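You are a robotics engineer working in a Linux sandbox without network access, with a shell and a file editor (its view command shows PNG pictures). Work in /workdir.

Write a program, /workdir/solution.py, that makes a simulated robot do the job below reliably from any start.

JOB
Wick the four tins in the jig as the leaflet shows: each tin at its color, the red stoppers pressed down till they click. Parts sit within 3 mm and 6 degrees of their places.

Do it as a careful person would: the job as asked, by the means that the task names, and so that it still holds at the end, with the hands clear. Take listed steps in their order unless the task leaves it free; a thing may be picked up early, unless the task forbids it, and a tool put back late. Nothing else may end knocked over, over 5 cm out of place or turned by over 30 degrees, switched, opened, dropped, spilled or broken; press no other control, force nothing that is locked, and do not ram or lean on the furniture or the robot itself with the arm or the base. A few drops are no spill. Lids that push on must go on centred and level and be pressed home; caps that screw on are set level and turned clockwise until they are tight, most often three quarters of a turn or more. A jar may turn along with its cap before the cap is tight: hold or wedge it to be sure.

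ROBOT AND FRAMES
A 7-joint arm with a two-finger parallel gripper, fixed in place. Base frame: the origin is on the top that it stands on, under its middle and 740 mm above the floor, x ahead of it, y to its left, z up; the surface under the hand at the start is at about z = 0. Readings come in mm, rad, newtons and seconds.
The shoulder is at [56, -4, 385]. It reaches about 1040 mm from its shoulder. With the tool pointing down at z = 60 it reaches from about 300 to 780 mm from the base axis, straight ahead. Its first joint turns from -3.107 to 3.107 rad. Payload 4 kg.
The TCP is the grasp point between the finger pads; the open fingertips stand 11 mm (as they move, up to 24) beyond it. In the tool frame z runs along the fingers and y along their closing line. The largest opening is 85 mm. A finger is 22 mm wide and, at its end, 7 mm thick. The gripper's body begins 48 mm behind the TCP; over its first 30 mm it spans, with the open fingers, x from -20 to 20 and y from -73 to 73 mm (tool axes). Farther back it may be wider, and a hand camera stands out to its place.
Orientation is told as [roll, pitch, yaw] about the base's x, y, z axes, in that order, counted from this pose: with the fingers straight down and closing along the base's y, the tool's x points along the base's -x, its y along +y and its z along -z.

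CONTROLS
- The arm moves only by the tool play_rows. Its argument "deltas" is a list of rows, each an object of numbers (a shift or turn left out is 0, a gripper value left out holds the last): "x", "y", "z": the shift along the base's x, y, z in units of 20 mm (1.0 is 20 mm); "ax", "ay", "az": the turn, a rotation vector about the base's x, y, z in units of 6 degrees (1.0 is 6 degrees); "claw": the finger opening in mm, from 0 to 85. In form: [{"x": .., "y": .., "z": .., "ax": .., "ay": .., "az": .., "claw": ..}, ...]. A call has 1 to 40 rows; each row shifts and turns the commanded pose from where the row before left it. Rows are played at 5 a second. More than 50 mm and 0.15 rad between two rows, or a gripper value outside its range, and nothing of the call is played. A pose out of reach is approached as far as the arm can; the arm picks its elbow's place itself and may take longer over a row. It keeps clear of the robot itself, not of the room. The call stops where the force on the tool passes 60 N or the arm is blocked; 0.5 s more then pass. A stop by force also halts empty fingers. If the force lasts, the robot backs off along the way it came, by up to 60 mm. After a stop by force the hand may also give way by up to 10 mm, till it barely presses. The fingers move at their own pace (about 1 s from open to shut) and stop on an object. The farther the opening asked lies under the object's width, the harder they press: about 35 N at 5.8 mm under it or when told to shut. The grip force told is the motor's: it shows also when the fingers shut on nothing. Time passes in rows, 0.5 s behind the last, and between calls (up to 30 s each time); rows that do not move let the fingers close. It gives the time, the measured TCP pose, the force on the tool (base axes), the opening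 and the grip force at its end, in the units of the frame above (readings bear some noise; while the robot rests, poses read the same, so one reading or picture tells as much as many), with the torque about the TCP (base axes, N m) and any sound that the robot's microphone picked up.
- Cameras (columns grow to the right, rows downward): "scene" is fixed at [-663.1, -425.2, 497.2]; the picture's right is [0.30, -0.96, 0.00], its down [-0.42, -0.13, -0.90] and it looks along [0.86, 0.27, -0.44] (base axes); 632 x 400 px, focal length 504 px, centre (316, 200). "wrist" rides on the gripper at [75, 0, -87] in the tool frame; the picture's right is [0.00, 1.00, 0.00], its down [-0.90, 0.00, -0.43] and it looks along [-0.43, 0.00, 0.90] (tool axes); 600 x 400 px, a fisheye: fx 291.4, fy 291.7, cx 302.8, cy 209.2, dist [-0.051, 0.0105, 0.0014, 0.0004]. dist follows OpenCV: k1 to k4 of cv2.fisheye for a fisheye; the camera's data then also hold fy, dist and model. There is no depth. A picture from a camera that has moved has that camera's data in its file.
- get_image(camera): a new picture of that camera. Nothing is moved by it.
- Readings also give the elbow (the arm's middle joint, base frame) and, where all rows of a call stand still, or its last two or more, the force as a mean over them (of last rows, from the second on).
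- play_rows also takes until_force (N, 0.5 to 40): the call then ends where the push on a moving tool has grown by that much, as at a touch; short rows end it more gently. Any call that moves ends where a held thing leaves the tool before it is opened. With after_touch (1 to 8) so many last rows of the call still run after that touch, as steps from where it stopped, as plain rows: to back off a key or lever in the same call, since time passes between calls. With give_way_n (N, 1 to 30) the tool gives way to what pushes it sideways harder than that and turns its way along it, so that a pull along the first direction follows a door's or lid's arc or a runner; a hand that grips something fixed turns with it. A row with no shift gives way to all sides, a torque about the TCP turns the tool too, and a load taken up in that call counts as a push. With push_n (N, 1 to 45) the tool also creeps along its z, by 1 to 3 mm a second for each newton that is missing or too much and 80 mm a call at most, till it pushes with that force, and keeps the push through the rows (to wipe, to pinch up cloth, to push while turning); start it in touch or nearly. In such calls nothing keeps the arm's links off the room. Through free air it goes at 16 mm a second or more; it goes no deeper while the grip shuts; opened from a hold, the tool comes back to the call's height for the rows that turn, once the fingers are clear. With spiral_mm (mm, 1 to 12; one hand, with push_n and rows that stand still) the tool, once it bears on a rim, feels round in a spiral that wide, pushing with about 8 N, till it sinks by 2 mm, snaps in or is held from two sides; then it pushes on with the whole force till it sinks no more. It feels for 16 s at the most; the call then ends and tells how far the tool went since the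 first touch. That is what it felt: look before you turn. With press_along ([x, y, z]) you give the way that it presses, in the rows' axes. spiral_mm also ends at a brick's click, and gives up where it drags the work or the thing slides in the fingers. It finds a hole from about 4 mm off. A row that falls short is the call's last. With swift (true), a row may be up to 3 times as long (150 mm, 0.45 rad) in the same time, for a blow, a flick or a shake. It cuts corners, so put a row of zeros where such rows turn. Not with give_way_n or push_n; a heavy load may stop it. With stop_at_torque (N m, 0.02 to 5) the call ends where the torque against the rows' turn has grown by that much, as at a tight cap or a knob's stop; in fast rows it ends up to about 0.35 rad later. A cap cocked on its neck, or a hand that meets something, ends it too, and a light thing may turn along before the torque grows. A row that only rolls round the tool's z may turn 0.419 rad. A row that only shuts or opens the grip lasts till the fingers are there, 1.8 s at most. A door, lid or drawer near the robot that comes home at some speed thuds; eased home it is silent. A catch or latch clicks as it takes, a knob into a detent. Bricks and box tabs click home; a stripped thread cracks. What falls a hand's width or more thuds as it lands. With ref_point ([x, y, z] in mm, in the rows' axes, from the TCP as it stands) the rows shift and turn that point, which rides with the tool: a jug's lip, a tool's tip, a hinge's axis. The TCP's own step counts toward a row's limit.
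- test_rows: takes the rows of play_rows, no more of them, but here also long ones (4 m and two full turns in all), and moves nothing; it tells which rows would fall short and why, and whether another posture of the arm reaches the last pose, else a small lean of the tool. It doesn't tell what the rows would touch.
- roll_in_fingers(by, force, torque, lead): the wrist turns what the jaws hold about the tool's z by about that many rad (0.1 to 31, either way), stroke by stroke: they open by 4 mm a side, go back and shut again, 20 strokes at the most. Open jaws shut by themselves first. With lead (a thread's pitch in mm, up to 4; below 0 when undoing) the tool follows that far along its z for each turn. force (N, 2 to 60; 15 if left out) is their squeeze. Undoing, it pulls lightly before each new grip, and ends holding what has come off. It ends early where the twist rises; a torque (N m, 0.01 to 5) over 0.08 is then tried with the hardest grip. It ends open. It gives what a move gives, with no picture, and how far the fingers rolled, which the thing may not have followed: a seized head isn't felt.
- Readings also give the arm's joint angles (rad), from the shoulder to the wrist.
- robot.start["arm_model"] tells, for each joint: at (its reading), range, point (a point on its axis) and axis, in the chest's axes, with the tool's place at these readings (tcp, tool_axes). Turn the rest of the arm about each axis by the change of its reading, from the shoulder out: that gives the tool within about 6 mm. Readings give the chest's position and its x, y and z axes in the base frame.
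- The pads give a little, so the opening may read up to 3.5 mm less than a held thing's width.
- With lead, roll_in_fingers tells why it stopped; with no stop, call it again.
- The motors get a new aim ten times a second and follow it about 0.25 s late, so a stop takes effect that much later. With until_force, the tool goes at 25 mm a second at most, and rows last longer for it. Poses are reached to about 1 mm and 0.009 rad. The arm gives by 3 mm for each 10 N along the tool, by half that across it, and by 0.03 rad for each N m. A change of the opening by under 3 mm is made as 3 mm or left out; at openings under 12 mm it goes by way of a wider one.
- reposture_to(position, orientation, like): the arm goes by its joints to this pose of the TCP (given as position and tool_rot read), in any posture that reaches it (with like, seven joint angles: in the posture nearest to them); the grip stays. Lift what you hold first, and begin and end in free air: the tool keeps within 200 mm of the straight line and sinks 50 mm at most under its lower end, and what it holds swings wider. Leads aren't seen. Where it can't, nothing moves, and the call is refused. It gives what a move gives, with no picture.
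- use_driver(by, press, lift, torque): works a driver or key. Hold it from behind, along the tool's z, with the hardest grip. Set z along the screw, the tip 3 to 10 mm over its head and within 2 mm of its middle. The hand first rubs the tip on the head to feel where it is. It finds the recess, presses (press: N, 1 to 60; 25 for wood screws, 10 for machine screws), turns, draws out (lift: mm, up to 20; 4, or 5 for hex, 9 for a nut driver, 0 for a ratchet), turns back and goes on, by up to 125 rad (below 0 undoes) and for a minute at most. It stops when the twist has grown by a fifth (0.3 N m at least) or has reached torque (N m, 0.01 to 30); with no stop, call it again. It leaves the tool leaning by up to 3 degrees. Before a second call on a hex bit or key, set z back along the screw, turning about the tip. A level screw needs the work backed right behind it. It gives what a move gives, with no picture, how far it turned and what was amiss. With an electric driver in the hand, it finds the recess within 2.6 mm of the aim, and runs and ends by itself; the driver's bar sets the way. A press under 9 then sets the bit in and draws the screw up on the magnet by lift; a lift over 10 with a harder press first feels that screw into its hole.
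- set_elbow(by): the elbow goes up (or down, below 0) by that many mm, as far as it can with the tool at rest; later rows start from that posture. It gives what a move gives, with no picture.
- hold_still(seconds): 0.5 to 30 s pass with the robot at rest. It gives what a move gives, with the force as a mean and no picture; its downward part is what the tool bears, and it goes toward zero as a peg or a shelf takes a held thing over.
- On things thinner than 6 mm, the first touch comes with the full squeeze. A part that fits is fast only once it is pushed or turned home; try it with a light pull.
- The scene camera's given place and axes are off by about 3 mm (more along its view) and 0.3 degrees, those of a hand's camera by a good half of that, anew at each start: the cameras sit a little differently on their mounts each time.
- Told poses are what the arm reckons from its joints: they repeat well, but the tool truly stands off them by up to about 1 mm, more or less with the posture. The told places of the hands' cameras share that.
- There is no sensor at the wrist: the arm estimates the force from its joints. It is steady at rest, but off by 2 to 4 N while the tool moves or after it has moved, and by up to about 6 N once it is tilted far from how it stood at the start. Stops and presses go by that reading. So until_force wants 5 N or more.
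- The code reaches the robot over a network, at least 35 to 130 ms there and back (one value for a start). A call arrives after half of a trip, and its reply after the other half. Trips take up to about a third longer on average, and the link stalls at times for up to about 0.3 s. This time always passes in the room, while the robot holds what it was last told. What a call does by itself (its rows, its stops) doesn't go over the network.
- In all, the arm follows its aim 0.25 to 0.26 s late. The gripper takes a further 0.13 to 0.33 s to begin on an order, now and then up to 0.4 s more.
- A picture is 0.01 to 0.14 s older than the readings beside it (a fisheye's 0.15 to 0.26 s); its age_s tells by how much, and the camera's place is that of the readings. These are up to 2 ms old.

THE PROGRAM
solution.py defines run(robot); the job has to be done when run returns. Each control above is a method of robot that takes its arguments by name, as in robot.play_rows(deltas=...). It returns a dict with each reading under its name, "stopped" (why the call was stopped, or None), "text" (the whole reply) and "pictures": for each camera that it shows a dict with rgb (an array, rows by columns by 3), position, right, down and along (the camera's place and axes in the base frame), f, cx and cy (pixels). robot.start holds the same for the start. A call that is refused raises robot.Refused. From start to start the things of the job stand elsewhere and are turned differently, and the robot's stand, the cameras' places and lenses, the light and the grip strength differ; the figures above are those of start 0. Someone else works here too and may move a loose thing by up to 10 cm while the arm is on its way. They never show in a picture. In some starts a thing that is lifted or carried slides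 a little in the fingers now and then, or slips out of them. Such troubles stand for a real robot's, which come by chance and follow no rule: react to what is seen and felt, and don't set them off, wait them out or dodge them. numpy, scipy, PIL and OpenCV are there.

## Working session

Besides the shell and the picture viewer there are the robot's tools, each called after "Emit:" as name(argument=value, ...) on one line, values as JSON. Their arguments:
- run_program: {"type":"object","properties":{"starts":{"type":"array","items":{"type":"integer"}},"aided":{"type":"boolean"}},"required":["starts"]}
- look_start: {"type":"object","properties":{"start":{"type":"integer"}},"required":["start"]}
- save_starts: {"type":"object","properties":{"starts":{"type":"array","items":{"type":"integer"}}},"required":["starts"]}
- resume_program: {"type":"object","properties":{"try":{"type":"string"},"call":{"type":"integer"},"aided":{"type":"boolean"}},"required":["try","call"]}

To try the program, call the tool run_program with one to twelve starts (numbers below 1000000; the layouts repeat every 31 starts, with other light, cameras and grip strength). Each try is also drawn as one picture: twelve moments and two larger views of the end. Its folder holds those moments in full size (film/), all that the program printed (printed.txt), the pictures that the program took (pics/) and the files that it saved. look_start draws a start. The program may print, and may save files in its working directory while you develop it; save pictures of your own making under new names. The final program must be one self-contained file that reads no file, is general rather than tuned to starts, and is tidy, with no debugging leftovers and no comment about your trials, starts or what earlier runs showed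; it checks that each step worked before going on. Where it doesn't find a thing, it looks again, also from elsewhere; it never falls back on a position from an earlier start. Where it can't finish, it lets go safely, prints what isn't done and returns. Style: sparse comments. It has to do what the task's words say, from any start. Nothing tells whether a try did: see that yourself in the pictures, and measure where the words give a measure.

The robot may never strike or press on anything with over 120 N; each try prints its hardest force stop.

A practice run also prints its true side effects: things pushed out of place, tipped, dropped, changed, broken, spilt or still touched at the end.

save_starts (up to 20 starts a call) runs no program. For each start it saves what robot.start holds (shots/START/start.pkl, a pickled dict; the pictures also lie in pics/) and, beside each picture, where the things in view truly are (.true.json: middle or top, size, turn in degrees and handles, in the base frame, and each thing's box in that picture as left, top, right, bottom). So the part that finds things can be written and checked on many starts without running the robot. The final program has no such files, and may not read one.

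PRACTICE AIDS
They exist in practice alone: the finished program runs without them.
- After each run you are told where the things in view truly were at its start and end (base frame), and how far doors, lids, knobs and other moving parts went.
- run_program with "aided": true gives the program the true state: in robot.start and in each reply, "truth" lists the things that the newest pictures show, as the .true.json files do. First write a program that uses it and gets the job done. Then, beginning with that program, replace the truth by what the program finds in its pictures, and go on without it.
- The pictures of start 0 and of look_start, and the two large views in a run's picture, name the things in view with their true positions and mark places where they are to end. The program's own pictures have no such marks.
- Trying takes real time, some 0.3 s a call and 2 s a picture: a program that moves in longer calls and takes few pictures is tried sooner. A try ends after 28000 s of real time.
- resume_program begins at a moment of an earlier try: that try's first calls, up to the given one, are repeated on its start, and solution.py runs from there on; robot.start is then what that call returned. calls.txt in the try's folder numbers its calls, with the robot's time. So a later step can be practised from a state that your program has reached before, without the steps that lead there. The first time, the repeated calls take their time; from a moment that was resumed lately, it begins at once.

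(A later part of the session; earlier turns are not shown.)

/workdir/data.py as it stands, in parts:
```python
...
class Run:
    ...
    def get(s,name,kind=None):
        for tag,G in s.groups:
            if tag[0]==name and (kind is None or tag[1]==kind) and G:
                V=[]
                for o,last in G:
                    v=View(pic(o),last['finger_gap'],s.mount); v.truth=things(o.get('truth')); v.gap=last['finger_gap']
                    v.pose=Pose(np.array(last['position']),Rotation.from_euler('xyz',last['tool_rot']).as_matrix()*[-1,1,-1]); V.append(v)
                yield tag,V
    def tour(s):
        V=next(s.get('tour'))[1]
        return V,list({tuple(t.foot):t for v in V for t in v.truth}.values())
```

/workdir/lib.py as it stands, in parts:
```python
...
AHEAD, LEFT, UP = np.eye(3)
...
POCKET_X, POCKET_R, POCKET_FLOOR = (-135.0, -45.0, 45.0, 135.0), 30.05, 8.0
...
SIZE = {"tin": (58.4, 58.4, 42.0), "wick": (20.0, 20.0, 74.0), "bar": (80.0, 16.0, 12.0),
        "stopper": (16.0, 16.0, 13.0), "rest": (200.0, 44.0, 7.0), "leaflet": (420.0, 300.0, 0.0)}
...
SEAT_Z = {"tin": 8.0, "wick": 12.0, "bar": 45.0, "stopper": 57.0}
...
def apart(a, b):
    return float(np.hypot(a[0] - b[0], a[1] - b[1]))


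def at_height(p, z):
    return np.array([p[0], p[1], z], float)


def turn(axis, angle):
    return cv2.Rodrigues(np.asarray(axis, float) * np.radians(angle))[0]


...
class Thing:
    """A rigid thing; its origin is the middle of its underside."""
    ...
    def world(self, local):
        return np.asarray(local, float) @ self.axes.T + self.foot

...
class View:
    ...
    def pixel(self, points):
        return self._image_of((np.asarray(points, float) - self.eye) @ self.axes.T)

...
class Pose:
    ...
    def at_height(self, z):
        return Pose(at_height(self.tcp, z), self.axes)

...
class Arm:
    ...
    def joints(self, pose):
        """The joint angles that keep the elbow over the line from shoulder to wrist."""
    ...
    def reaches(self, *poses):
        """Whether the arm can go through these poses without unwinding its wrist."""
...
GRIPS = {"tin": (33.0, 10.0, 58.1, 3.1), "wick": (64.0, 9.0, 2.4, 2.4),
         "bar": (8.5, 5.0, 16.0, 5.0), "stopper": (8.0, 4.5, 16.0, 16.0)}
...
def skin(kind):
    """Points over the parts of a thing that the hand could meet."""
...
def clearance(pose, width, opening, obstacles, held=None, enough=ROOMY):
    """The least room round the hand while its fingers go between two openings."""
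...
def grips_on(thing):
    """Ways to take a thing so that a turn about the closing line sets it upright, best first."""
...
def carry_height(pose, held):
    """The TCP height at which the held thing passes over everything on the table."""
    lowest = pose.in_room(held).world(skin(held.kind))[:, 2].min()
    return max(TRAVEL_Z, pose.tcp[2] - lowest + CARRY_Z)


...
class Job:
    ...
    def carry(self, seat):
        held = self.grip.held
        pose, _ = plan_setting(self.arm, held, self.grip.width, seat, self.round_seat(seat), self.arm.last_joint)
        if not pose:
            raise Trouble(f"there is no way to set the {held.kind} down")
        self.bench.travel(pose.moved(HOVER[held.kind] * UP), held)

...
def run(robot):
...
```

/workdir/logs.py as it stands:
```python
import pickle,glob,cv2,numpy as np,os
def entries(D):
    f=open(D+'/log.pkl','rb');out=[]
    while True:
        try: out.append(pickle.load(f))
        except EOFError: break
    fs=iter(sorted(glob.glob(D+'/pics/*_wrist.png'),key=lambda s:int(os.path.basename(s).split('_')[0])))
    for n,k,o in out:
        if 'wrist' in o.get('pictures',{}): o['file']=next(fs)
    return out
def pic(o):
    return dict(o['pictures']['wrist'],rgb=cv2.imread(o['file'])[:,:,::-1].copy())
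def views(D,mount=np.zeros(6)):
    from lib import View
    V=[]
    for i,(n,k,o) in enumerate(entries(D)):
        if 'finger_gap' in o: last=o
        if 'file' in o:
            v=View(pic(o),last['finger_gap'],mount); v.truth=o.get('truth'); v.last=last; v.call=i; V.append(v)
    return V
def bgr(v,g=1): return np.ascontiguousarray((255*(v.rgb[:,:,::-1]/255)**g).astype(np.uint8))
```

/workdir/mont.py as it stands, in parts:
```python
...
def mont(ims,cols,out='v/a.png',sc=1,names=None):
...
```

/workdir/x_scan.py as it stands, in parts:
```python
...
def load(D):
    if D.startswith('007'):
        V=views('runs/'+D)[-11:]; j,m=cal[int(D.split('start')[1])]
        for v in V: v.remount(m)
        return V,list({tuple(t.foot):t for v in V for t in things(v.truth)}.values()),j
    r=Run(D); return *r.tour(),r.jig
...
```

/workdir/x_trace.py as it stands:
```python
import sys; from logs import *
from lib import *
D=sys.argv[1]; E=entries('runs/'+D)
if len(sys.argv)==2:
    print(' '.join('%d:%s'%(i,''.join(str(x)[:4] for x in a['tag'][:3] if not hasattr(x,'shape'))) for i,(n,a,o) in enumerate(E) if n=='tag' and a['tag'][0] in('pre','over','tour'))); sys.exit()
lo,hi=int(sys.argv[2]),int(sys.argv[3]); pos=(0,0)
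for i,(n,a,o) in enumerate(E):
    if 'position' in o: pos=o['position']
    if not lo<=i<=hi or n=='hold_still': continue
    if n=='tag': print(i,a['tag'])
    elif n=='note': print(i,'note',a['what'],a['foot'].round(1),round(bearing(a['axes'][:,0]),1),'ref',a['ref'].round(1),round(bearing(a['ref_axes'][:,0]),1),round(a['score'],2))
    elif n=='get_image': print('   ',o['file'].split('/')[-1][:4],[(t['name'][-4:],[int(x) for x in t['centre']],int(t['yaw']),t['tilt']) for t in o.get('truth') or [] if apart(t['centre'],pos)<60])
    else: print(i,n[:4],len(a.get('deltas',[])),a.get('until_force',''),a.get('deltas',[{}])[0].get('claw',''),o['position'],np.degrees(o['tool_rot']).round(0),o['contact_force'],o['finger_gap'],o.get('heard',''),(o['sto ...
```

Emit:
run_program(starts=[0,1,3,4,5,7,8,10], aided=true)

```text
start 0: the program ran to its end; ended at 914 s after 629 calls; force stops 0; side effects: none; picture: runs/015_start0/film.png
truly, at the start (base frame, mm): teal tin middle [419.0, -53.0, 21.0], turned -142.0 degrees; waxed wick middle [380.0, -102.0, 37.0], turned 75.0 degrees; wick bar middle [-59.0, -200.0, 6.0], turned 167.0 degrees; pink tin middle [462.0, 97.0, 21.0], turned -9.0 degrees; waxed wick middle [310.0, -168.0, 37.0], turned 101.0 degrees; wick bar middle [-107.0, -284.0, 6.0], turned -136.0 degrees; yellow tin middle [503.0, -138.0, 21.0], turned 34.0 degrees; waxed wick middle [273.0, -360.0, 37.0], turned 164.0 degrees; wick bar middle [56.0, -527.0, 6.0], turned 159.0 degrees; blue tin middle [331.0, 122.0, 21.0], turned -77.0 degrees; waxed wick middle [187.0, -335.0, 37.0], turned 69.0 degrees; wick bar middle [-109.0, -412.0, 6.0], turned 122.0 degrees; red wick stopper middle [204.0, -292.0, 7.0], turned -26.0 degrees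; red wick stopper middle [54.0, -372.0, 7.0], turned -135.0 degrees; red wick stopper middle [52.0, -419.0, 7.0], turned 122.0 degrees; red wick stopper middle [16.0, -404.0, 7.0], turned 10.0 degrees
truly, at the end (base frame, mm): teal tin middle [317.0, -183.0, 29.0], turned -140.0 degrees; waxed wick middle [376.0, -146.0, 7.0], turned -109.0 degrees; wick bar middle [4.0, -208.0, 6.0], turned 165.0 degrees; pink tin middle [238.0, -161.0, 29.0], turned -71.0 degrees; waxed wick middle [362.0, -139.0, 6.0], turned 99.0 degrees; wick bar middle [222.0, -158.0, 44.0], turned -179.0 degrees; yellow tin middle [345.0, -294.0, 21.0], turned 98.0 degrees; waxed wick middle [272.0, -310.0, 9.0], turned -133.0 degrees; wick bar middle [239.0, -240.0, 21.0], turned 137.0 degrees; blue tin middle [112.0, -289.0, 29.0], turned -175.0 degrees; waxed wick middle [111.0, -289.0, 49.0], turned 63.0 degrees; wick bar middle [36.0, -254.0, 6.0], turned 35.0 degrees; red wick stopper middle [317.0, -348.0, 7.0], turned -20.0 degrees; red wick stopper middle [129.0, -296.0, 20.0], turned -140.0 degrees; red wick stopper middle [-84.0, -98.0, 7.0], turned 137.0 degrees
  stock 16 / 16 min 0.52
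  pre wick d8.8 s0.11
wick the wick is no longer where it was
[(' bar', 6, 0), (' bar', 44, 38), (' bar', 21, 158), (' bar', 6, 180), (' tin', 29, 90), (' tin', 29, 0), (' tin', 21, 0), (' tin', 29, 0), ('pper', 7, 0), ('pper', 20, 168), ('pper', 20, 12), ('pper', 7, 90), ('wick', 7, 95), ('wick', 6, 97), ('wick', 9, 92), ('wick', 49, 0)]
Not done: tin at pocket 2, tin at pocket 4, wick at pocket 2, wick at pocket 3, wick at pocket 4, bar at pocket 1, bar at pocket 2, bar at pocket 3, bar at pocket 4, stopper at pocket 1, stopper at pocket 2, stopper at pocket 3, stopper at pocket 4

start 1: the program ran to its end; ended at 795 s after 566 calls; force stops 0; side effects: none; picture: runs/015_start1/film.png
truly, at the start (base frame, mm): teal tin middle [398.0, 446.0, 21.0], turned 160.0 degrees; waxed wick middle [379.0, 359.0, 37.0], turned 36.0 degrees; wick bar middle [138.0, -124.0, 6.0], turned -115.0 degrees; pink tin middle [123.0, 512.0, 21.0], turned -5.0 degrees; waxed wick middle [355.0, 225.0, 37.0], turned -169.0 degrees; wick bar middle [336.0, -121.0, 6.0], turned 101.0 degrees; yellow tin middle [265.0, 545.0, 21.0], turned -128.0 degrees; waxed wick middle [454.0, 138.0, 37.0], turned -10.0 degrees; wick bar middle [457.0, -176.0, 6.0], turned 55.0 degrees; blue tin middle [194.0, 374.0, 21.0], turned 94.0 degrees; waxed wick middle [398.0, 150.0, 41.0], turned -90.0 degrees; wick bar middle [146.0, 37.0, 6.0], turned -95.0 degrees; red wick stopper middle [371.0, 59.0, 7.0], turned 162.0 degrees; red wick stopper middle [324.0, 6.0, 7.0], turned -156.0 degrees; red wick stopper middle [369.0, -49.0, 7.0], turned -31.0 degrees; red wick stopper middle [413.0, -41.0, 7.0], turned -122.0 degrees
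truly, at the end (base frame, mm): teal tin middle [398.0, 446.0, 21.0], turned 160.0 degrees; waxed wick middle [363.0, 342.0, 37.0], turned 48.0 degrees; wick bar middle [285.0, 253.0, 51.0], turned -107.0 degrees; pink tin middle [283.0, 254.0, 29.0], turned -43.0 degrees; waxed wick middle [283.0, 164.0, 49.0], turned -170.0 degrees; wick bar middle [307.0, 171.0, 51.0], turned 102.0 degrees; yellow tin middle [283.0, 166.0, 29.0], turned -164.0 degrees; waxed wick middle [243.0, 312.0, 24.0], turned 105.0 degrees; wick bar middle [314.0, -67.0, 8.0], turned -102.0 degrees; blue tin middle [194.0, 379.0, 29.0], turned 18.0 degrees; waxed wick middle [337.0, 183.0, 18.0], turned -112.0 degrees; wick bar middle [170.0, 77.0, 8.0], turned 108.0 degrees; red wick stopper middle [463.0, 94.0, 7.0], turned -71.0 degrees; red wick stopper middle [179.0, -52.0, 7.0], turned -159.0 degrees; red wick stopper middle [345.0, 122.0, 7.0], turned -30.0 degrees; red wick stopper middle [187.0, 78.0, 7.0], turned 38.0 degrees
truly, parts that move: light switch rocker turns from -7 (shut) to 7 (open) degrees: 7 at the start, 7 to 7 on the way, 7 at the end
  stock 16 / 16 min 0.57
tin the arm cannot get there (it found no way there; nothing moved)
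tin the arm cannot get there (it found no way there; nothing moved)
[(' bar', 51, 0), (' bar', 51, 0), (' bar', 8, 90), (' bar', 8, 90), (' tin', 21, 0), (' tin', 29, 0), (' tin', 29, 0), (' tin', 29, 90), ('pper', 7, 90), ('pper', 7, 90), ('pper', 7, 0), ('pper', 7, 90), ('wick', 37, 0), ('wick', 49, 0), ('wick', 24, 99), ('wick', 18, 77)]
Not done: tin at pocket 1, tin at pocket 4, wick at pocket 1, wick at pocket 3, wick at pocket 4, bar at pocket 1, bar at pocket 2, bar at pocket 3, bar at pocket 4, stopper at pocket 1, stopper at pocket 2, stopper at pocket 3, stopper at pocket 4

start 3: the program ran to its end; ended at 826 s after 600 calls; force stops 0; side effects: none; picture: runs/015_start3/film.png
truly, at the start (base frame, mm): teal tin middle [657.0, 156.0, 21.0], turned 122.0 degrees; waxed wick middle [598.0, 109.0, 37.0], turned -129.0 degrees; wick bar middle [226.0, 32.0, 6.0], turned -106.0 degrees; pink tin middle [722.0, 346.0, 21.0], turned -135.0 degrees; waxed wick middle [572.0, 2.0, 37.0], turned 121.0 degrees; wick bar middle [272.0, -253.0, 6.0], turned 91.0 degrees; yellow tin middle [650.0, 294.0, 21.0], turned -46.0 degrees; waxed wick middle [456.0, 47.0, 37.0], turned -108.0 degrees; wick bar middle [197.0, -219.0, 6.0], turned -117.0 degrees; blue tin middle [402.0, 336.0, 21.0], turned 151.0 degrees; waxed wick middle [405.0, -119.0, 37.0], turned 125.0 degrees; wick bar middle [176.0, -63.0, 6.0], turned -138.0 degrees; red wick stopper middle [395.0, -44.0, 7.0], turned -153.0 degrees; red wick stopper middle [312.0, -109.0, 7.0], turned -114.0 degrees; red wick stopper middle [321.0, -184.0, 7.0], turned 146.0 degrees; red wick stopper middle [389.0, -195.0, 7.0], turned -128.0 degrees
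truly, at the end (base frame, mm): teal tin middle [515.0, 186.0, 29.0], turned 137.0 degrees; waxed wick middle [539.0, 127.0, 17.0], turned -98.0 degrees; wick bar middle [345.0, 106.0, 18.0], turned -92.0 degrees; pink tin middle [664.0, 217.0, 21.0], turned -122.0 degrees; wick bar middle [474.0, 54.0, 24.0], turned 128.0 degrees; yellow tin middle [388.0, 58.0, 29.0], turned -61.0 degrees; waxed wick middle [503.0, 50.0, 9.0], turned -93.0 degrees; wick bar middle [244.0, -184.0, 6.0], turned -132.0 degrees; blue tin middle [306.0, 127.0, 21.0], turned -175.0 degrees; waxed wick middle [402.0, 89.0, 26.0], turned 45.0 degrees; red wick stopper middle [532.0, 180.0, 22.0], turned 139.0 degrees; red wick stopper middle [414.0, 407.0, 7.0], turned -36.0 degrees; wick rest middle [512.0, 19.0, 4.0], turned -135.0 degrees
  stock 16 / 16 min 0.50
  pre wick d10.1 s0.13
wick the wick is no longer where it was
[(' bar', 18, 20), (' bar', 24, 156), (' bar', 6, 0), (' bar', 21, 22), (' tin', 29, 0), (' tin', 21, 0), (' tin', 29, 0), (' tin', 21, 0), ('pper', 7, 0), ('pper', 21, 103), ('pper', 22, 120), ('pper', 7, 90), ('wick', 17, 79), ('wick', 49, 0), ('wick', 9, 91), ('wick', 26, 97)]
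Not done: tin at pocket 1, tin at pocket 3, wick at pocket 1, wick at pocket 3, wick at pocket 4, bar at pocket 1, bar at pocket 2, bar at pocket 3, bar at pocket 4, stopper at pocket 1, stopper at pocket 2, stopper at pocket 3, stopper at pocket 4

start 4: the program ran to its end; ended at 810 s after 583 calls; force stops 0; side effects: none; picture: runs/015_start4/film.png
truly, at the start (base frame, mm): teal tin middle [404.0, 505.0, 21.0], turned -115.0 degrees; waxed wick middle [362.0, 423.0, 37.0], turned 38.0 degrees; wick bar middle [140.0, 102.0, 6.0], turned 93.0 degrees; pink tin middle [177.0, 682.0, 21.0], turned -96.0 degrees; waxed wick middle [343.0, 289.0, 37.0], turned -110.0 degrees; wick bar middle [357.0, 96.0, 6.0], turned -8.0 degrees; yellow tin middle [450.0, 616.0, 21.0], turned -82.0 degrees; waxed wick middle [454.0, 277.0, 37.0], turned -105.0 degrees; wick bar middle [366.0, 1.0, 6.0], turned -4.0 degrees; blue tin middle [103.0, 454.0, 21.0], turned 56.0 degrees; waxed wick middle [440.0, 190.0, 37.0], turned 0.0 degrees; wick bar middle [301.0, -83.0, 6.0], turned 16.0 degrees; red wick stopper middle [396.0, 192.0, 7.0], turned 146.0 degrees; red wick stopper middle [369.0, 44.0, 7.0], turned 59.0 degrees; red wick stopper middle [412.0, 145.0, 7.0], turned 105.0 degrees; red wick stopper middle [426.0, 44.0, 7.0], turned -28.0 degrees
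truly, at the end (base frame, mm): teal tin middle [283.0, 446.0, 29.0], turned -108.0 degrees; waxed wick middle [367.0, 445.0, 6.0], turned -66.0 degrees; wick bar middle [258.0, 96.0, 16.0], turned 138.0 degrees; pink tin middle [101.0, 713.0, 21.0], turned -152.0 degrees; waxed wick middle [283.0, 175.0, 49.0], turned -123.0 degrees; wick bar middle [357.0, 220.0, 6.0], turned -52.0 degrees; yellow tin middle [412.0, 574.0, 21.0], turned -87.0 degrees; waxed wick middle [454.0, 276.0, 37.0], turned -106.0 degrees; wick bar middle [369.0, 107.0, 8.0], turned 66.0 degrees; blue tin middle [283.0, 176.0, 29.0], turned 3.0 degrees; waxed wick middle [339.0, 303.0, 37.0], turned 2.0 degrees; wick bar middle [309.0, 60.0, 6.0], turned 50.0 degrees; red wick stopper middle [243.0, -27.0, 7.0], turned -146.0 degrees; red wick stopper middle [304.0, 86.0, 7.0], turned 144.0 degrees; red wick stopper middle [221.0, -86.0, 7.0], turned -124.0 degrees; red wick stopper middle [345.0, 195.0, 7.0], turned -26.0 degrees
  stock 16 / 16 min 0.56
  pre bar d2.7 s0.73
wick the arm stopped (stopped in row 4: the held thing left the tool; the commanded pose is now the measured one)
[(' bar', 16, 161), (' bar', 6, 180), (' bar', 8, 90), (' bar', 6, 0), (' tin', 29, 0), (' tin', 21, 0), (' tin', 21, 0), (' tin', 29, 0), ('pper', 7, 90), ('pper', 7, 90), ('pper', 7, 180), ('pper', 7, 90), ('wick', 6, 97), ('wick', 49, 0), ('wick', 37, 0), ('wick', 37, 0)]
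Not done: tin at pocket 2, tin at pocket 3, wick at pocket 2, wick at pocket 3, wick at pocket 4, bar at pocket 1, bar at pocket 2, bar at pocket 3, bar at pocket 4, stopper at pocket 1, stopper at pocket 2, stopper at pocket 3, stopper at pocket 4

start 5: the program ran to its end; ended at 807 s after 564 calls; force stops 0; side effects: none; picture: runs/015_start5/film.png
truly, at the start (base frame, mm): teal tin middle [310.0, 464.0, 21.0], turned 27.0 degrees; waxed wick middle [348.0, 300.0, 41.0], turned -90.0 degrees; wick bar middle [243.0, -68.0, 6.0], turned -143.0 degrees; pink tin middle [150.0, 594.0, 21.0], turned 13.0 degrees; waxed wick middle [398.0, 296.0, 37.0], turned -114.0 degrees; wick bar middle [298.0, 108.0, 6.0], turned 89.0 degrees; yellow tin middle [434.0, 548.0, 21.0], turned 33.0 degrees; waxed wick middle [297.0, 182.0, 37.0], turned 96.0 degrees; wick bar middle [265.0, -183.0, 6.0], turned 98.0 degrees; blue tin middle [81.0, 387.0, 21.0], turned -49.0 degrees; waxed wick middle [348.0, 150.0, 41.0], turned -90.0 degrees; wick bar middle [323.0, -86.0, 6.0], turned 89.0 degrees; red wick stopper middle [310.0, 40.0, 7.0], turned -133.0 degrees; red wick stopper middle [402.0, 85.0, 7.0], turned -46.0 degrees; red wick stopper middle [410.0, 150.0, 7.0], turned -132.0 degrees; red wick stopper middle [404.0, -54.0, 7.0], turned 180.0 degrees
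truly, at the end (base frame, mm): teal tin middle [232.0, 327.0, 41.0], turned -119.0 degrees; waxed wick middle [291.0, 186.0, 37.0], turned -102.0 degrees; wick bar middle [310.0, 66.0, 6.0], turned -124.0 degrees; pink tin middle [233.0, 256.0, 29.0], turned -10.0 degrees; waxed wick middle [384.0, 227.0, 9.0], turned -63.0 degrees; wick bar middle [344.0, 131.0, 13.0], turned 108.0 degrees; yellow tin middle [233.0, 166.0, 29.0], turned 29.0 degrees; waxed wick middle [233.0, 255.0, 49.0], turned 119.0 degrees; wick bar middle [312.0, 181.0, 8.0], turned 100.0 degrees; blue tin middle [143.0, 304.0, 21.0], turned -58.0 degrees; waxed wick middle [272.0, 137.0, 22.0], turned -97.0 degrees; wick bar middle [310.0, 14.0, 6.0], turned 72.0 degrees; red wick stopper middle [407.0, 48.0, 7.0], turned -45.0 degrees; red wick stopper middle [417.0, 114.0, 7.0], turned -97.0 degrees; red wick stopper middle [318.0, 110.0, 7.0], turned -127.0 degrees; red wick stopper middle [463.0, -124.0, 7.0], turned -156.0 degrees
  stock 16 / 16 min 0.56
[(' bar', 6, 0), (' bar', 13, 180), (' bar', 8, 90), (' bar', 6, 0), (' tin', 41, 0), (' tin', 29, 0), (' tin', 29, 0), (' tin', 21, 0), ('pper', 7, 180), ('pper', 7, 90), ('pper', 7, 0), ('pper', 7, 90), ('wick', 37, 0), ('wick', 9, 102), ('wick', 49, 0), ('wick', 22, 69)]
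Not done: tin at pocket 1, tin at pocket 4, wick at pocket 1, wick at pocket 2, wick at pocket 4, bar at pocket 1, bar at pocket 2, bar at pocket 3, bar at pocket 4, stopper at pocket 1, stopper at pocket 2, stopper at pocket 3, stopper at pocket 4

start 7: the program ran to its end; ended at 920 s after 643 calls; force stops 0; side effects: none; picture: runs/015_start7/film.png
truly, at the start (base frame, mm): teal tin middle [368.0, 462.0, 21.0], turned 10.0 degrees; waxed wick middle [350.0, 563.0, 37.0], turned -68.0 degrees; wick bar middle [487.0, -57.0, 6.0], turned 99.0 degrees; pink tin middle [240.0, 704.0, 21.0], turned -10.0 degrees; waxed wick middle [453.0, 337.0, 37.0], turned -149.0 degrees; wick bar middle [305.0, 39.0, 6.0], turned -59.0 degrees; yellow tin middle [340.0, 656.0, 21.0], turned -83.0 degrees; waxed wick middle [357.0, 335.0, 37.0], turned 176.0 degrees; wick bar middle [410.0, -23.0, 6.0], turned 160.0 degrees; blue tin middle [191.0, 591.0, 21.0], turned -38.0 degrees; waxed wick middle [347.0, 263.0, 37.0], turned -172.0 degrees; wick bar middle [193.0, -58.0, 6.0], turned -10.0 degrees; red wick stopper middle [350.0, 172.0, 7.0], turned -30.0 degrees; red wick stopper middle [450.0, 82.0, 7.0], turned -66.0 degrees; red wick stopper middle [370.0, 99.0, 7.0], turned -86.0 degrees; red wick stopper middle [429.0, 151.0, 7.0], turned -104.0 degrees
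truly, at the end (base frame, mm): teal tin middle [283.0, 445.0, 29.0], turned 10.0 degrees; waxed wick middle [397.0, 571.0, 6.0], turned -83.0 degrees; wick bar middle [367.0, 55.0, 8.0], turned 117.0 degrees; pink tin middle [283.0, 355.0, 29.0], turned -25.0 degrees; waxed wick middle [366.0, 254.0, 37.0], turned -139.0 degrees; wick bar middle [288.0, 225.0, 21.0], turned -85.0 degrees; yellow tin middle [425.0, 609.0, 21.0], turned -173.0 degrees; waxed wick middle [285.0, 309.0, 38.0], turned 177.0 degrees; wick bar middle [365.0, 361.0, 10.0], turned -106.0 degrees; blue tin middle [164.0, 253.0, 21.0], turned -2.0 degrees; wick bar middle [156.0, 79.0, 8.0], turned -70.0 degrees; red wick stopper middle [379.0, 342.0, 7.0], turned -159.0 degrees; red wick stopper middle [339.0, 224.0, 7.0], turned 134.0 degrees; red wick stopper middle [306.0, 293.0, 27.0], turned -112.0 degrees; red wick stopper middle [326.0, 73.0, 7.0], turned -130.0 degrees; wick rest middle [424.0, 309.0, 4.0], turned -82.0 degrees
truly, parts that move: light switch rocker turns from -7 (shut) to 7 (open) degrees: 7 at the start, 7 to 7 on the way, 7 at the end
  stock 16 / 16 min 0.51
  at tin d6.8 s0.06
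At the pink tin: the tin is no longer where it was; looking again.
  stock 15 / 15 min 0.54
  pre bar d8.8 s0.73
  pre wick d12.5 s0.16
wick the wick is no longer where it was
[(' bar', 8, 90), (' bar', 21, 0), (' bar', 10, 137), (' bar', 8, 90), (' tin', 29, 0), (' tin', 29, 0), (' tin', 21, 0), (' tin', 21, 180), ('pper', 7, 90), ('pper', 7, 90), ('pper', 27, 0), ('pper', 7, 90), ('wick', 6, 97), ('wick', 37, 0), ('wick', 38, 52), ('wick', 49, 0)]
Not done: tin at pocket 1, tin at pocket 2, wick at pocket 1, wick at pocket 2, wick at pocket 3, bar at pocket 1, bar at pocket 2, bar at pocket 3, bar at pocket 4, stopper at pocket 1, stopper at pocket 2, stopper at pocket 3, stopper at pocket 4

start 8: the program ran to its end; ended at 875 s after 606 calls; force stops 0; side effects: none; picture: runs/015_start8/film.png
truly, at the start (base frame, mm): teal tin middle [445.0, 503.0, 21.0], turned -91.0 degrees; waxed wick middle [364.0, 425.0, 37.0], turned 78.0 degrees; wick bar middle [345.0, -35.0, 6.0], turned 14.0 degrees; pink tin middle [173.0, 591.0, 21.0], turned 47.0 degrees; waxed wick middle [374.0, 476.0, 37.0], turned 55.0 degrees; wick bar middle [185.0, -101.0, 6.0], turned -22.0 degrees; yellow tin middle [377.0, 605.0, 21.0], turned 39.0 degrees; waxed wick middle [339.0, 320.0, 37.0], turned -104.0 degrees; wick bar middle [150.0, 72.0, 6.0], turned -87.0 degrees; blue tin middle [270.0, 575.0, 21.0], turned 38.0 degrees; waxed wick middle [356.0, 259.0, 37.0], turned -23.0 degrees; wick bar middle [377.0, 35.0, 6.0], turned -180.0 degrees; red wick stopper middle [378.0, 159.0, 7.0], turned 84.0 degrees; red wick stopper middle [452.0, 85.0, 7.0], turned -172.0 degrees; red wick stopper middle [346.0, 89.0, 7.0], turned -160.0 degrees;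 red wick stopper middle [449.0, 173.0, 7.0], turned -166.0 degrees
truly, at the end (base frame, mm): teal tin middle [272.0, 460.0, 41.0], turned -49.0 degrees; waxed wick middle [282.0, 175.0, 49.0], turned 60.0 degrees; wick bar middle [367.0, 104.0, 6.0], turned -31.0 degrees; pink tin middle [283.0, 355.0, 29.0], turned -5.0 degrees; waxed wick middle [363.0, 340.0, 6.0], turned 167.0 degrees; wick bar middle [195.0, -66.0, 8.0], turned -46.0 degrees; yellow tin middle [372.0, 404.0, 26.0], turned 114.0 degrees; waxed wick middle [377.0, 314.0, 9.0], turned -89.0 degrees; wick bar middle [175.0, 135.0, 6.0], turned -69.0 degrees; blue tin middle [283.0, 176.0, 29.0], turned 1.0 degrees; waxed wick middle [358.0, 260.0, 9.0], turned -141.0 degrees; wick bar middle [337.0, 207.0, 17.0], turned 160.0 degrees; red wick stopper middle [362.0, 76.0, 7.0], turned 139.0 degrees; red wick stopper middle [282.0, 33.0, 7.0], turned 180.0 degrees; red wick stopper middle [281.0, 193.0, 22.0], turned -113.0 degrees; red wick stopper middle [348.0, 299.0, 7.0], turned -94.0 degrees
  stock 16 / 16 min 0.51
  at stopper d3.9 s0.09
stopper the stopper is no longer where it was
bar the arm cannot get there (it found no way there; nothing moved)
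  pre bar d4.1 s0.72
[(' bar', 6, 180), (' bar', 8, 90), (' bar', 6, 0), (' bar', 17, 16), (' tin', 41, 0), (' tin', 29, 0), (' tin', 26, 170), (' tin', 29, 0), ('pper', 7, 90), ('pper', 7, 0), ('pper', 22, 117), ('pper', 7, 0), ('wick', 49, 0), ('wick', 6, 97), ('wick', 9, 91), ('wick', 9, 91)]
Not done: tin at pocket 2, tin at pocket 4, wick at pocket 2, wick at pocket 3, wick at pocket 4, bar at pocket 1, bar at pocket 2, bar at pocket 3, bar at pocket 4, stopper at pocket 1, stopper at pocket 2, stopper at pocket 3, stopper at pocket 4

start 10: the program ran to its end; ended at 633 s after 422 calls; force stops 0; side effects: none; picture: runs/015_start10/film.png
truly, at the start (base frame, mm): teal tin middle [412.0, 433.0, 21.0], turned -178.0 degrees; waxed wick middle [362.0, 364.0, 37.0], turned -85.0 degrees; wick bar middle [190.0, 17.0, 6.0], turned 111.0 degrees; pink tin middle [128.0, 551.0, 21.0], turned 57.0 degrees; waxed wick middle [361.0, 275.0, 37.0], turned 105.0 degrees; wick bar middle [140.0, -99.0, 6.0], turned -136.0 degrees; yellow tin middle [315.0, 591.0, 21.0], turned 107.0 degrees; waxed wick middle [354.0, 142.0, 37.0], turned -80.0 degrees; wick bar middle [285.0, -96.0, 6.0], turned 125.0 degrees; blue tin middle [272.0, 480.0, 21.0], turned 148.0 degrees; waxed wick middle [346.0, 99.0, 37.0], turned 111.0 degrees; wick bar middle [431.0, -85.0, 6.0], turned -174.0 degrees; red wick stopper middle [385.0, 66.0, 7.0], turned -98.0 degrees; red wick stopper middle [372.0, 8.0, 7.0], turned -142.0 degrees; red wick stopper middle [404.0, 100.0, 7.0], turned -76.0 degrees; red wick stopper middle [542.0, -2.0, 7.0], turned 163.0 degrees
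truly, at the end (base frame, mm): 
  stock 16 / 16 min 0.53
  way [10]
  pre wick d16.7 s0.24
wick the wick is no longer where it was
[]
Not done: tin at pocket 1, tin at pocket 3, wick at pocket 1, wick at pocket 2, wick at pocket 3, bar at pocket 1, bar at pocket 2, bar at pocket 3, bar at pocket 4, stopper at pocket 1, stopper at pocket 2, stopper at pocket 3, stopper at pocket 4
```

```bash
cd /workdir && python3 x_trace.py 015_start10; python3 x_trace.py 015_start10 385 420 | cut -c1-200; python3 - <<'EOF'
from logs import *
for D in ('015_start1','015_start8'):
    import subprocess
    print(subprocess.run('grep -n -i -B3 "refus" runs/%s/calls.txt | cut -c1-260 | head -20'%D,shell=True,capture_output=True,text=True).stdout)
EOF
```

```text
1:tour 41:pretin 60:overtin 80:pretin 99:overtin 120:prewick 139:overwick 160:pretin 182:pretin 204:prestop 225:prestop 247:prestop 270:prestop 292:prebar 314:prebar 336:prebar 358:prebar 380:prewick 392:prewick 414:prewick 433:tour
    360_ []
387 play 2   [353.6, 142.1, 125.1] [   0.    0. -157.] [0.5, 2.1, 2.3] 22.0  
388 note pre [369.5 147.3   7.5] 0.0 ref [353.8 141.8  -0.5] 0.0 0.24
389 play 2   [353.5, 141.8, 165.7] [   0.    0. -157.] [2.4, 1.1, 1.6] 22.4  
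390 repo 0   [361.9, 274.5, 164.8] [   0.    0. -135.] [0.1, 2.9, -0.4] 22.0  
391 play 2   [361.7, 275.0, 124.8] [   0.    0. -135.] [1.2, 1.9, 1.3] 22.0  
392 ('pre', 'wick')
393 play 2   [330.2, 307.0, 125.7] [   0.    0. -135.] [0.4, 0.9, 0.9] 22.0  
    368_ []
396 play 3   [393.6, 243.1, 125.2] [  -0.    0. -135.] [1.2, 0.7, 1.7] 22.0  
    371_ []
399 play 2   [362.0, 274.9, 125.0] [   0.    0. -135.] [0.6, 3.3, -0.4] 22.0  
400 note pre [361.5 274.8  -0.5] 0.0 ref [361.8 275.1  -0.5] 0.0 0.73
401 play 1   [362.0, 274.9, 124.9] [   0.    0. -135.] [1.0, 3.6, -0.5] 22.0  
402 play 10 12  [361.3, 274.9, 79.0] [   0.    0. -135.] [1.5, 1.1, 0.6] 22.0  
403 ('at', 'wick')
    376_ []
406 note at [361.9 275.    0. ] 0.0 ref [361.5 274.8   0. ] 0.0 0.67
407 play 1  0.0 [361.3, 275.0, 79.1] [   0.    0. -135.] [1.6, 1.2, 0.8] 2.4  
408 play 5   [361.6, 274.8, 199.9] [   0.    0. -135.] [1.0, 0.9, -0.2] 2.4  
409 play 4   [299.3, 188.3, 199.2] [   0.    0. -135.] [1.0, 2.2, 0.7] 26.9  
410 repo 0   [299.7, 188.5, 230.0] [   0.    0. -135.] [0.8, 2.1, 0.8] 26.9  
411 play 1  22.4 [299.7, 188.6, 228.8] [   0.    0. -135.] [1.2, 2.8, 0.1] 22.8  
412 repo 0   [346.6, 98.5, 165.2] [  -0.   -0. -158.] [-1.4, 2.6, 0.7] 22.8  
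413 play 2   [346.2, 98.0, 125.4] [  -0.   -0. -158.] [1.3, 2.0, 0.8] 22.8  
414 ('pre', 'wick')
415 play 2   [329.0, 139.6, 125.0] [  -0.   -0. -158.] [0.9, 1.7, 1.1] 22.8  
    387_ []
418 play 3   [362.3, 56.9, 125.0] [  -0.   -0. -157.] [-0.5, 2.4, 1.5] 22.8  
    390_ []
```

View /workdir/runs/015_start10/film.png

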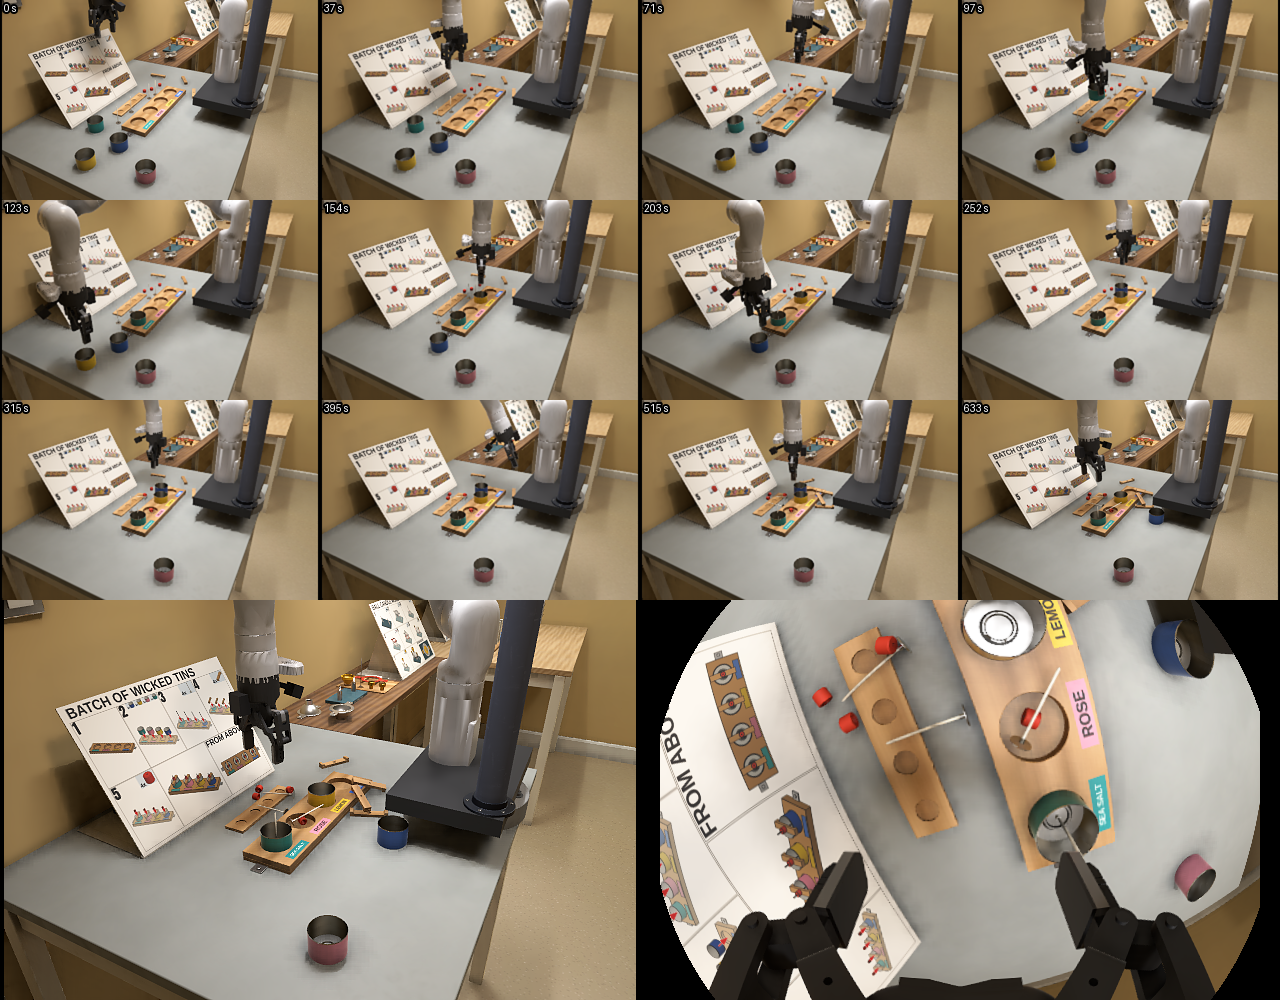

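```bash
cd /workdir && cat > x_close.py <<'EOF'
from data import *; import sys; from mont import mont
kind=sys.argv[1]; ims=[];names=[]
for s in (0,1,3,4,5,7,8):
    r=Run('015_start%d'%s)
    for tag,V in r.get('close',kind):
        c=np.array(tag[2],float); v=V[0]; p=v.pixel(c); d=np.linalg.norm(v.eye-c); w=int(291/d*max(max(SIZE[kind]),40)*1.5)
        t=min(v.truth,key=lambda t:np.linalg.norm(np.array(t.t['centre'])-c))
        ims.append(cv2.resize(cv2.getRectSubPix(bgr(v,.8),(w,w),tuple(map(float,p))),(200,200),interpolation=cv2.INTER_CUBIC)); names.append('s%d z%d t%d n%d'%(s,c[2],t.t['tilt'],len(V)))
mont(ims,6,names=names,out=sys.argv[2])
EOF
python3 x_close.py bar v/a.png; python3 x_close.py stopper v/b.png; python3 x_close.py tin v/c.png; python3 - <<'EOF'
import cv2,numpy as np
a,b,c=[cv2.imread('/workdir/v/%s.png'%k) for k in 'abc']
cv2.imwrite('/workdir/v/a.png',np.vstack([a,c]))
EOF
```

```text
(no output)
```

View /workdir/v/a.png

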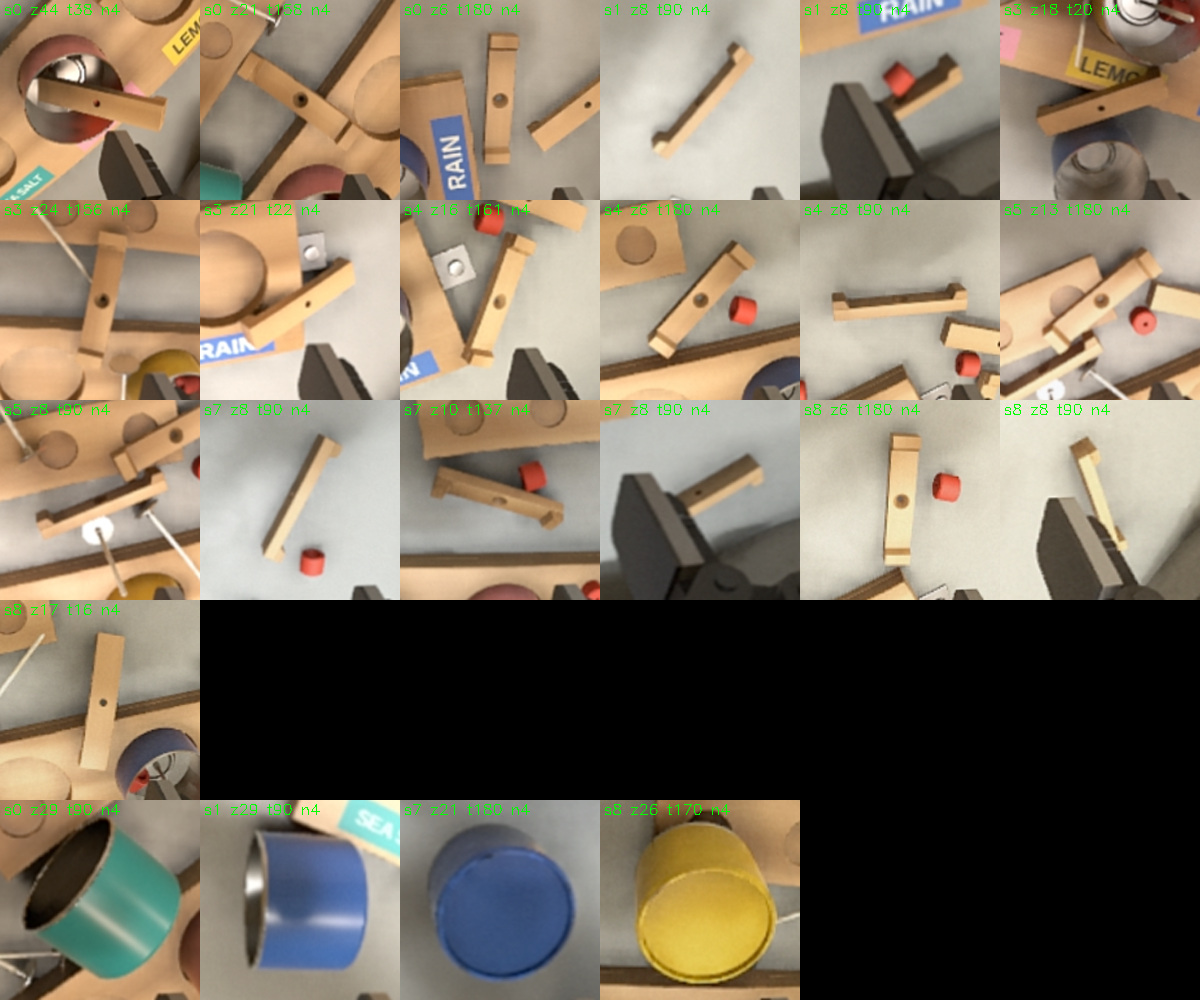

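View /workdir/v/b.png

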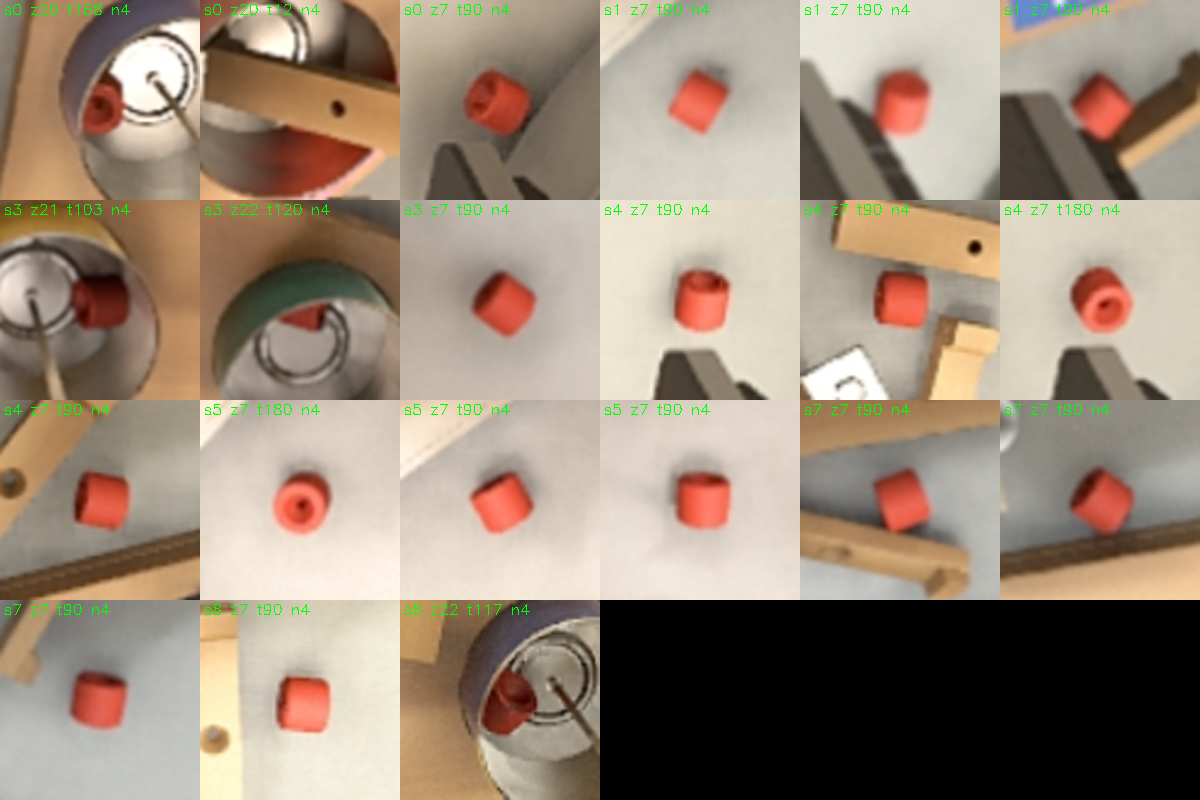

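```bash
cd /workdir
cat > x_why.py <<'EOF'
from data import *; import sys
r=Run('014_start30'); arm=Arm(r); jig=r.jig; print(jig.foot,jig.yaw,arm.shoulder)
P=[t for t in r.tour()[1] if t.kind in GRIPS]
bar=min([p for p in P if p.kind=='bar'],key=lambda p:apart(p.foot,(146,75)))
O=[jig,Thing('stand',np.zeros(3))]+[p for p in P if p.kind=='stopper']+[Thing(k,jig.world([x,0,SEAT_Z[k]]),turn(UP,jig.yaw+90)) for x in POCKET_X for k in('tin','wick')]
out=[]
for g in grips_on(bar):
    p=g.pose; r1=arm.reaches(p); r2=arm.reaches(p,p.at_height(carry_height(p,g.held)))
    c=[clearance(p,g.width,g.opening,o.world(skin(o.kind))) for o in O] if apart(p.wrist,arm.shoulder)>252 else [-99]
    out.append((round(min(c),1),O[int(np.argmin(c))].kind,r1,r2,round(p.yaw),round(p.tilt),g.width,g.opening,g.held.foot.round(),arm.joints(p).round()))
for f in (lambda o:o[3],lambda o:o[2] and not o[3],lambda o:not o[2]):
    for o in sorted(filter(f,out),key=lambda o:-o[0])[:6]: print(o)
    print()
print(r.start['arm_model']['range'])
EOF
python3 x_why.py
```

```text
[284.29177935 309.77128194   0.        ] 89.90531336519018 [ 60.1   0.  385. ]
(np.float64(-2.1), 'stand', True, True, -123, 36, 16.0, 29.75, array([-10.,  -0.,  42.]), array([ 51.,  61.,   0., 127.,   8.,  29.,  -2.]))
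(np.float64(-2.6), 'stand', True, True, -123, 36, 16.0, 35.75, array([-10.,  -0.,  42.]), array([ 51.,  61.,   0., 127.,   8.,  29.,  -2.]))
(np.float64(-3.4), 'stand', True, True, -153, 36, 16.0, 35.75, array([25.,  0., 16.]), array([ 31.,  62.,   0., 134.,  -8.,  20.,   4.]))
(np.float64(-3.4), 'stand', True, True, -153, 36, 16.0, 29.75, array([25.,  0., 16.]), array([ 31.,  62.,   0., 134.,  -8.,  20.,   4.]))
(np.float64(-4.0), 'jig', True, True, -222, 44, 80.0, 85.0, array([ 6., -0., 20.]), array([-17.,  70.,   0., 135., -48.,  23.,  27.]))
(np.float64(-4.4), 'jig', True, True, -123, 40, 16.0, 35.75, array([-8.,  0., 43.]), array([ 51.,  63.,   0., 123.,   7.,  35.,  -1.]))

(np.float64(-3.9), 'stand', True, False, -42, -44, 80.0, 85.0, array([-6.,  0., 20.]), array([ -17.,   70.,    0.,  135.,  -48.,   23., -153.]))
(np.float64(-4.6), 'stand', True, False, -42, -48, 80.0, 85.0, array([-10.,   0.,  17.]), array([ -18.,   72.,    0.,  132.,  -41.,   28., -159.]))
(np.float64(-5.0), 'stand', True, False, -42, -44, 80.0, 85.0, array([-9., -0., 18.]), array([ -16.,   71.,    0.,  135.,  -50.,   23., -151.]))
(np.float64(-7.1), 'stand', True, False, -42, -48, 80.0, 85.0, array([-13.,  -0.,  14.]), array([ -17.,   72.,    0.,  132.,  -43.,   27., -158.]))
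(np.float64(-7.3), 'stand', True, False, -54, -52, 80.0, 85.0, array([-9.,  0., 20.]), array([ -29.,   75.,    0.,  131.,  -42.,   30., -158.]))
(np.float64(-7.6), 'stand', True, False, -42, -44, 80.0, 85.0, array([-12.,  -0.,  15.]), array([ -16.,   71.,    0.,  136.,  -53.,   23., -149.]))

(np.float64(8.0), 'jig', False, False, 27, -28, 16.0, 35.75, array([14.,  0., 40.]), array([  34.,   58.,    0.,  135.,  -12.,   16., -175.]))
(np.float64(8.0), 'jig', False, False, 27, -32, 16.0, 35.75, array([12.,  0., 41.]), array([  33.,   59.,    0.,  131.,   -9.,   22., -177.]))
(np.float64(8.0), 'jig', False, False, 27, -28, 16.0, 29.75, array([14.,  0., 40.]), array([  34.,   58.,    0.,  135.,  -12.,   16., -175.]))
(np.float64(8.0), 'jig', False, False, 27, -32, 16.0, 29.75, array([12.,  0., 41.]), array([  33.,   59.,    0.,  131.,   -9.,   22., -177.]))
(np.float64(7.8), 'stand', False, False, 27, -24, 16.0, 35.75, array([16.,  0., 38.]), array([  34.,   57.,    0.,  139.,  -20.,    9., -167.]))
(np.float64(7.8), 'stand', False, False, 27, -24, 16.0, 29.75, array([16.,  0., 38.]), array([  34.,   57.,    0.,  139.,  -20.,    9., -167.]))

[[-3.05433, 3.05433], [-2.19911, 2.19911], [-3.05433, 3.05433], [0.03491, 2.53073], [-3.05433, 3.05433], [-2.04204, 2.04204], [-3.05433, 3.05433]]
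```

```bash
cd /workdir && ls shots | head -3; ls shots/30 shots/30/pics; python3 - <<'EOF'
import json,glob
seen=set()
for s in range(31):
    T={}
    for f in glob.glob('shots/%d/pics/*.true.json'%s):
        d=json.load(open(f))
        for t in (d if isinstance(d,list) else d.get('things',[])): T[tuple(t['centre'])]=t; seen.add(t['name'])
    print(s,[(t['name'][-4:],[int(x) for x in c[:2]],int(t['yaw'])) for c,t in T.items() if (c[0]<205 and -215<c[1]<305 and t['name'].split()[-1] in('bar','tin','wick','stopper')) or 'jig' in t['name']])
print(seen)
EOF
```

```text
0
1
10
shots/30:
pics
start.pkl

shots/30/pics:
000_scene.json
000_scene.png
000_scene.true.json
000_wrist.json
000_wrist.png
000_wrist.true.json
0 [(' bar', [-59, -200], 167)]
1 [(' bar', [138, -124], -115), (' bar', [146, 37], -95)]
2 [(' bar', [181, -32], 53)]
3 [(' bar', [176, -63], -138)]
4 [(' bar', [140, 102], 93)]
5 []
6 [(' bar', [162, -18], -47)]
7 [(' bar', [193, -58], -10)]
8 [(' bar', [185, -101], -22), (' bar', [150, 72], -87)]
9 [(' bar', [159, 229], -69)]
10 [(' bar', [190, 17], 111), (' bar', [140, -99], -136)]
11 [(' bar', [150, -15], 106)]
12 [(' bar', [174, 84], -41)]
13 []
14 [(' bar', [75, 259], 148)]
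15 [(' bar', [171, 88], 166), (' bar', [167, -32], -102)]
16 [('pper', [201, 119], -25)]
17 [(' bar', [163, -9], 51)]
18 []
19 [(' bar', [152, 123], -98)]
20 [(' bar', [172, 68], -173), (' bar', [136, -144], 161)]
21 [(' bar', [100, 248], -7)]
22 [(' bar', [137, -155], -129)]
23 [(' bar', [158, 33], 126)]
24 [(' bar', [190, -46], -152)]
25 []
26 []
27 [(' bar', [188, 32], -65)]
28 [(' bar', [60, -185], -129), (' bar', [-44, -180], 110)]
29 [(' bar', [183, 211], -173)]
30 [(' bar', [146, 75], 42)]
{'teal tin', 'wick bar', 'red wick stopper', 'pink tin', 'blue tin', 'yellow tin', 'waxed wick'}
```

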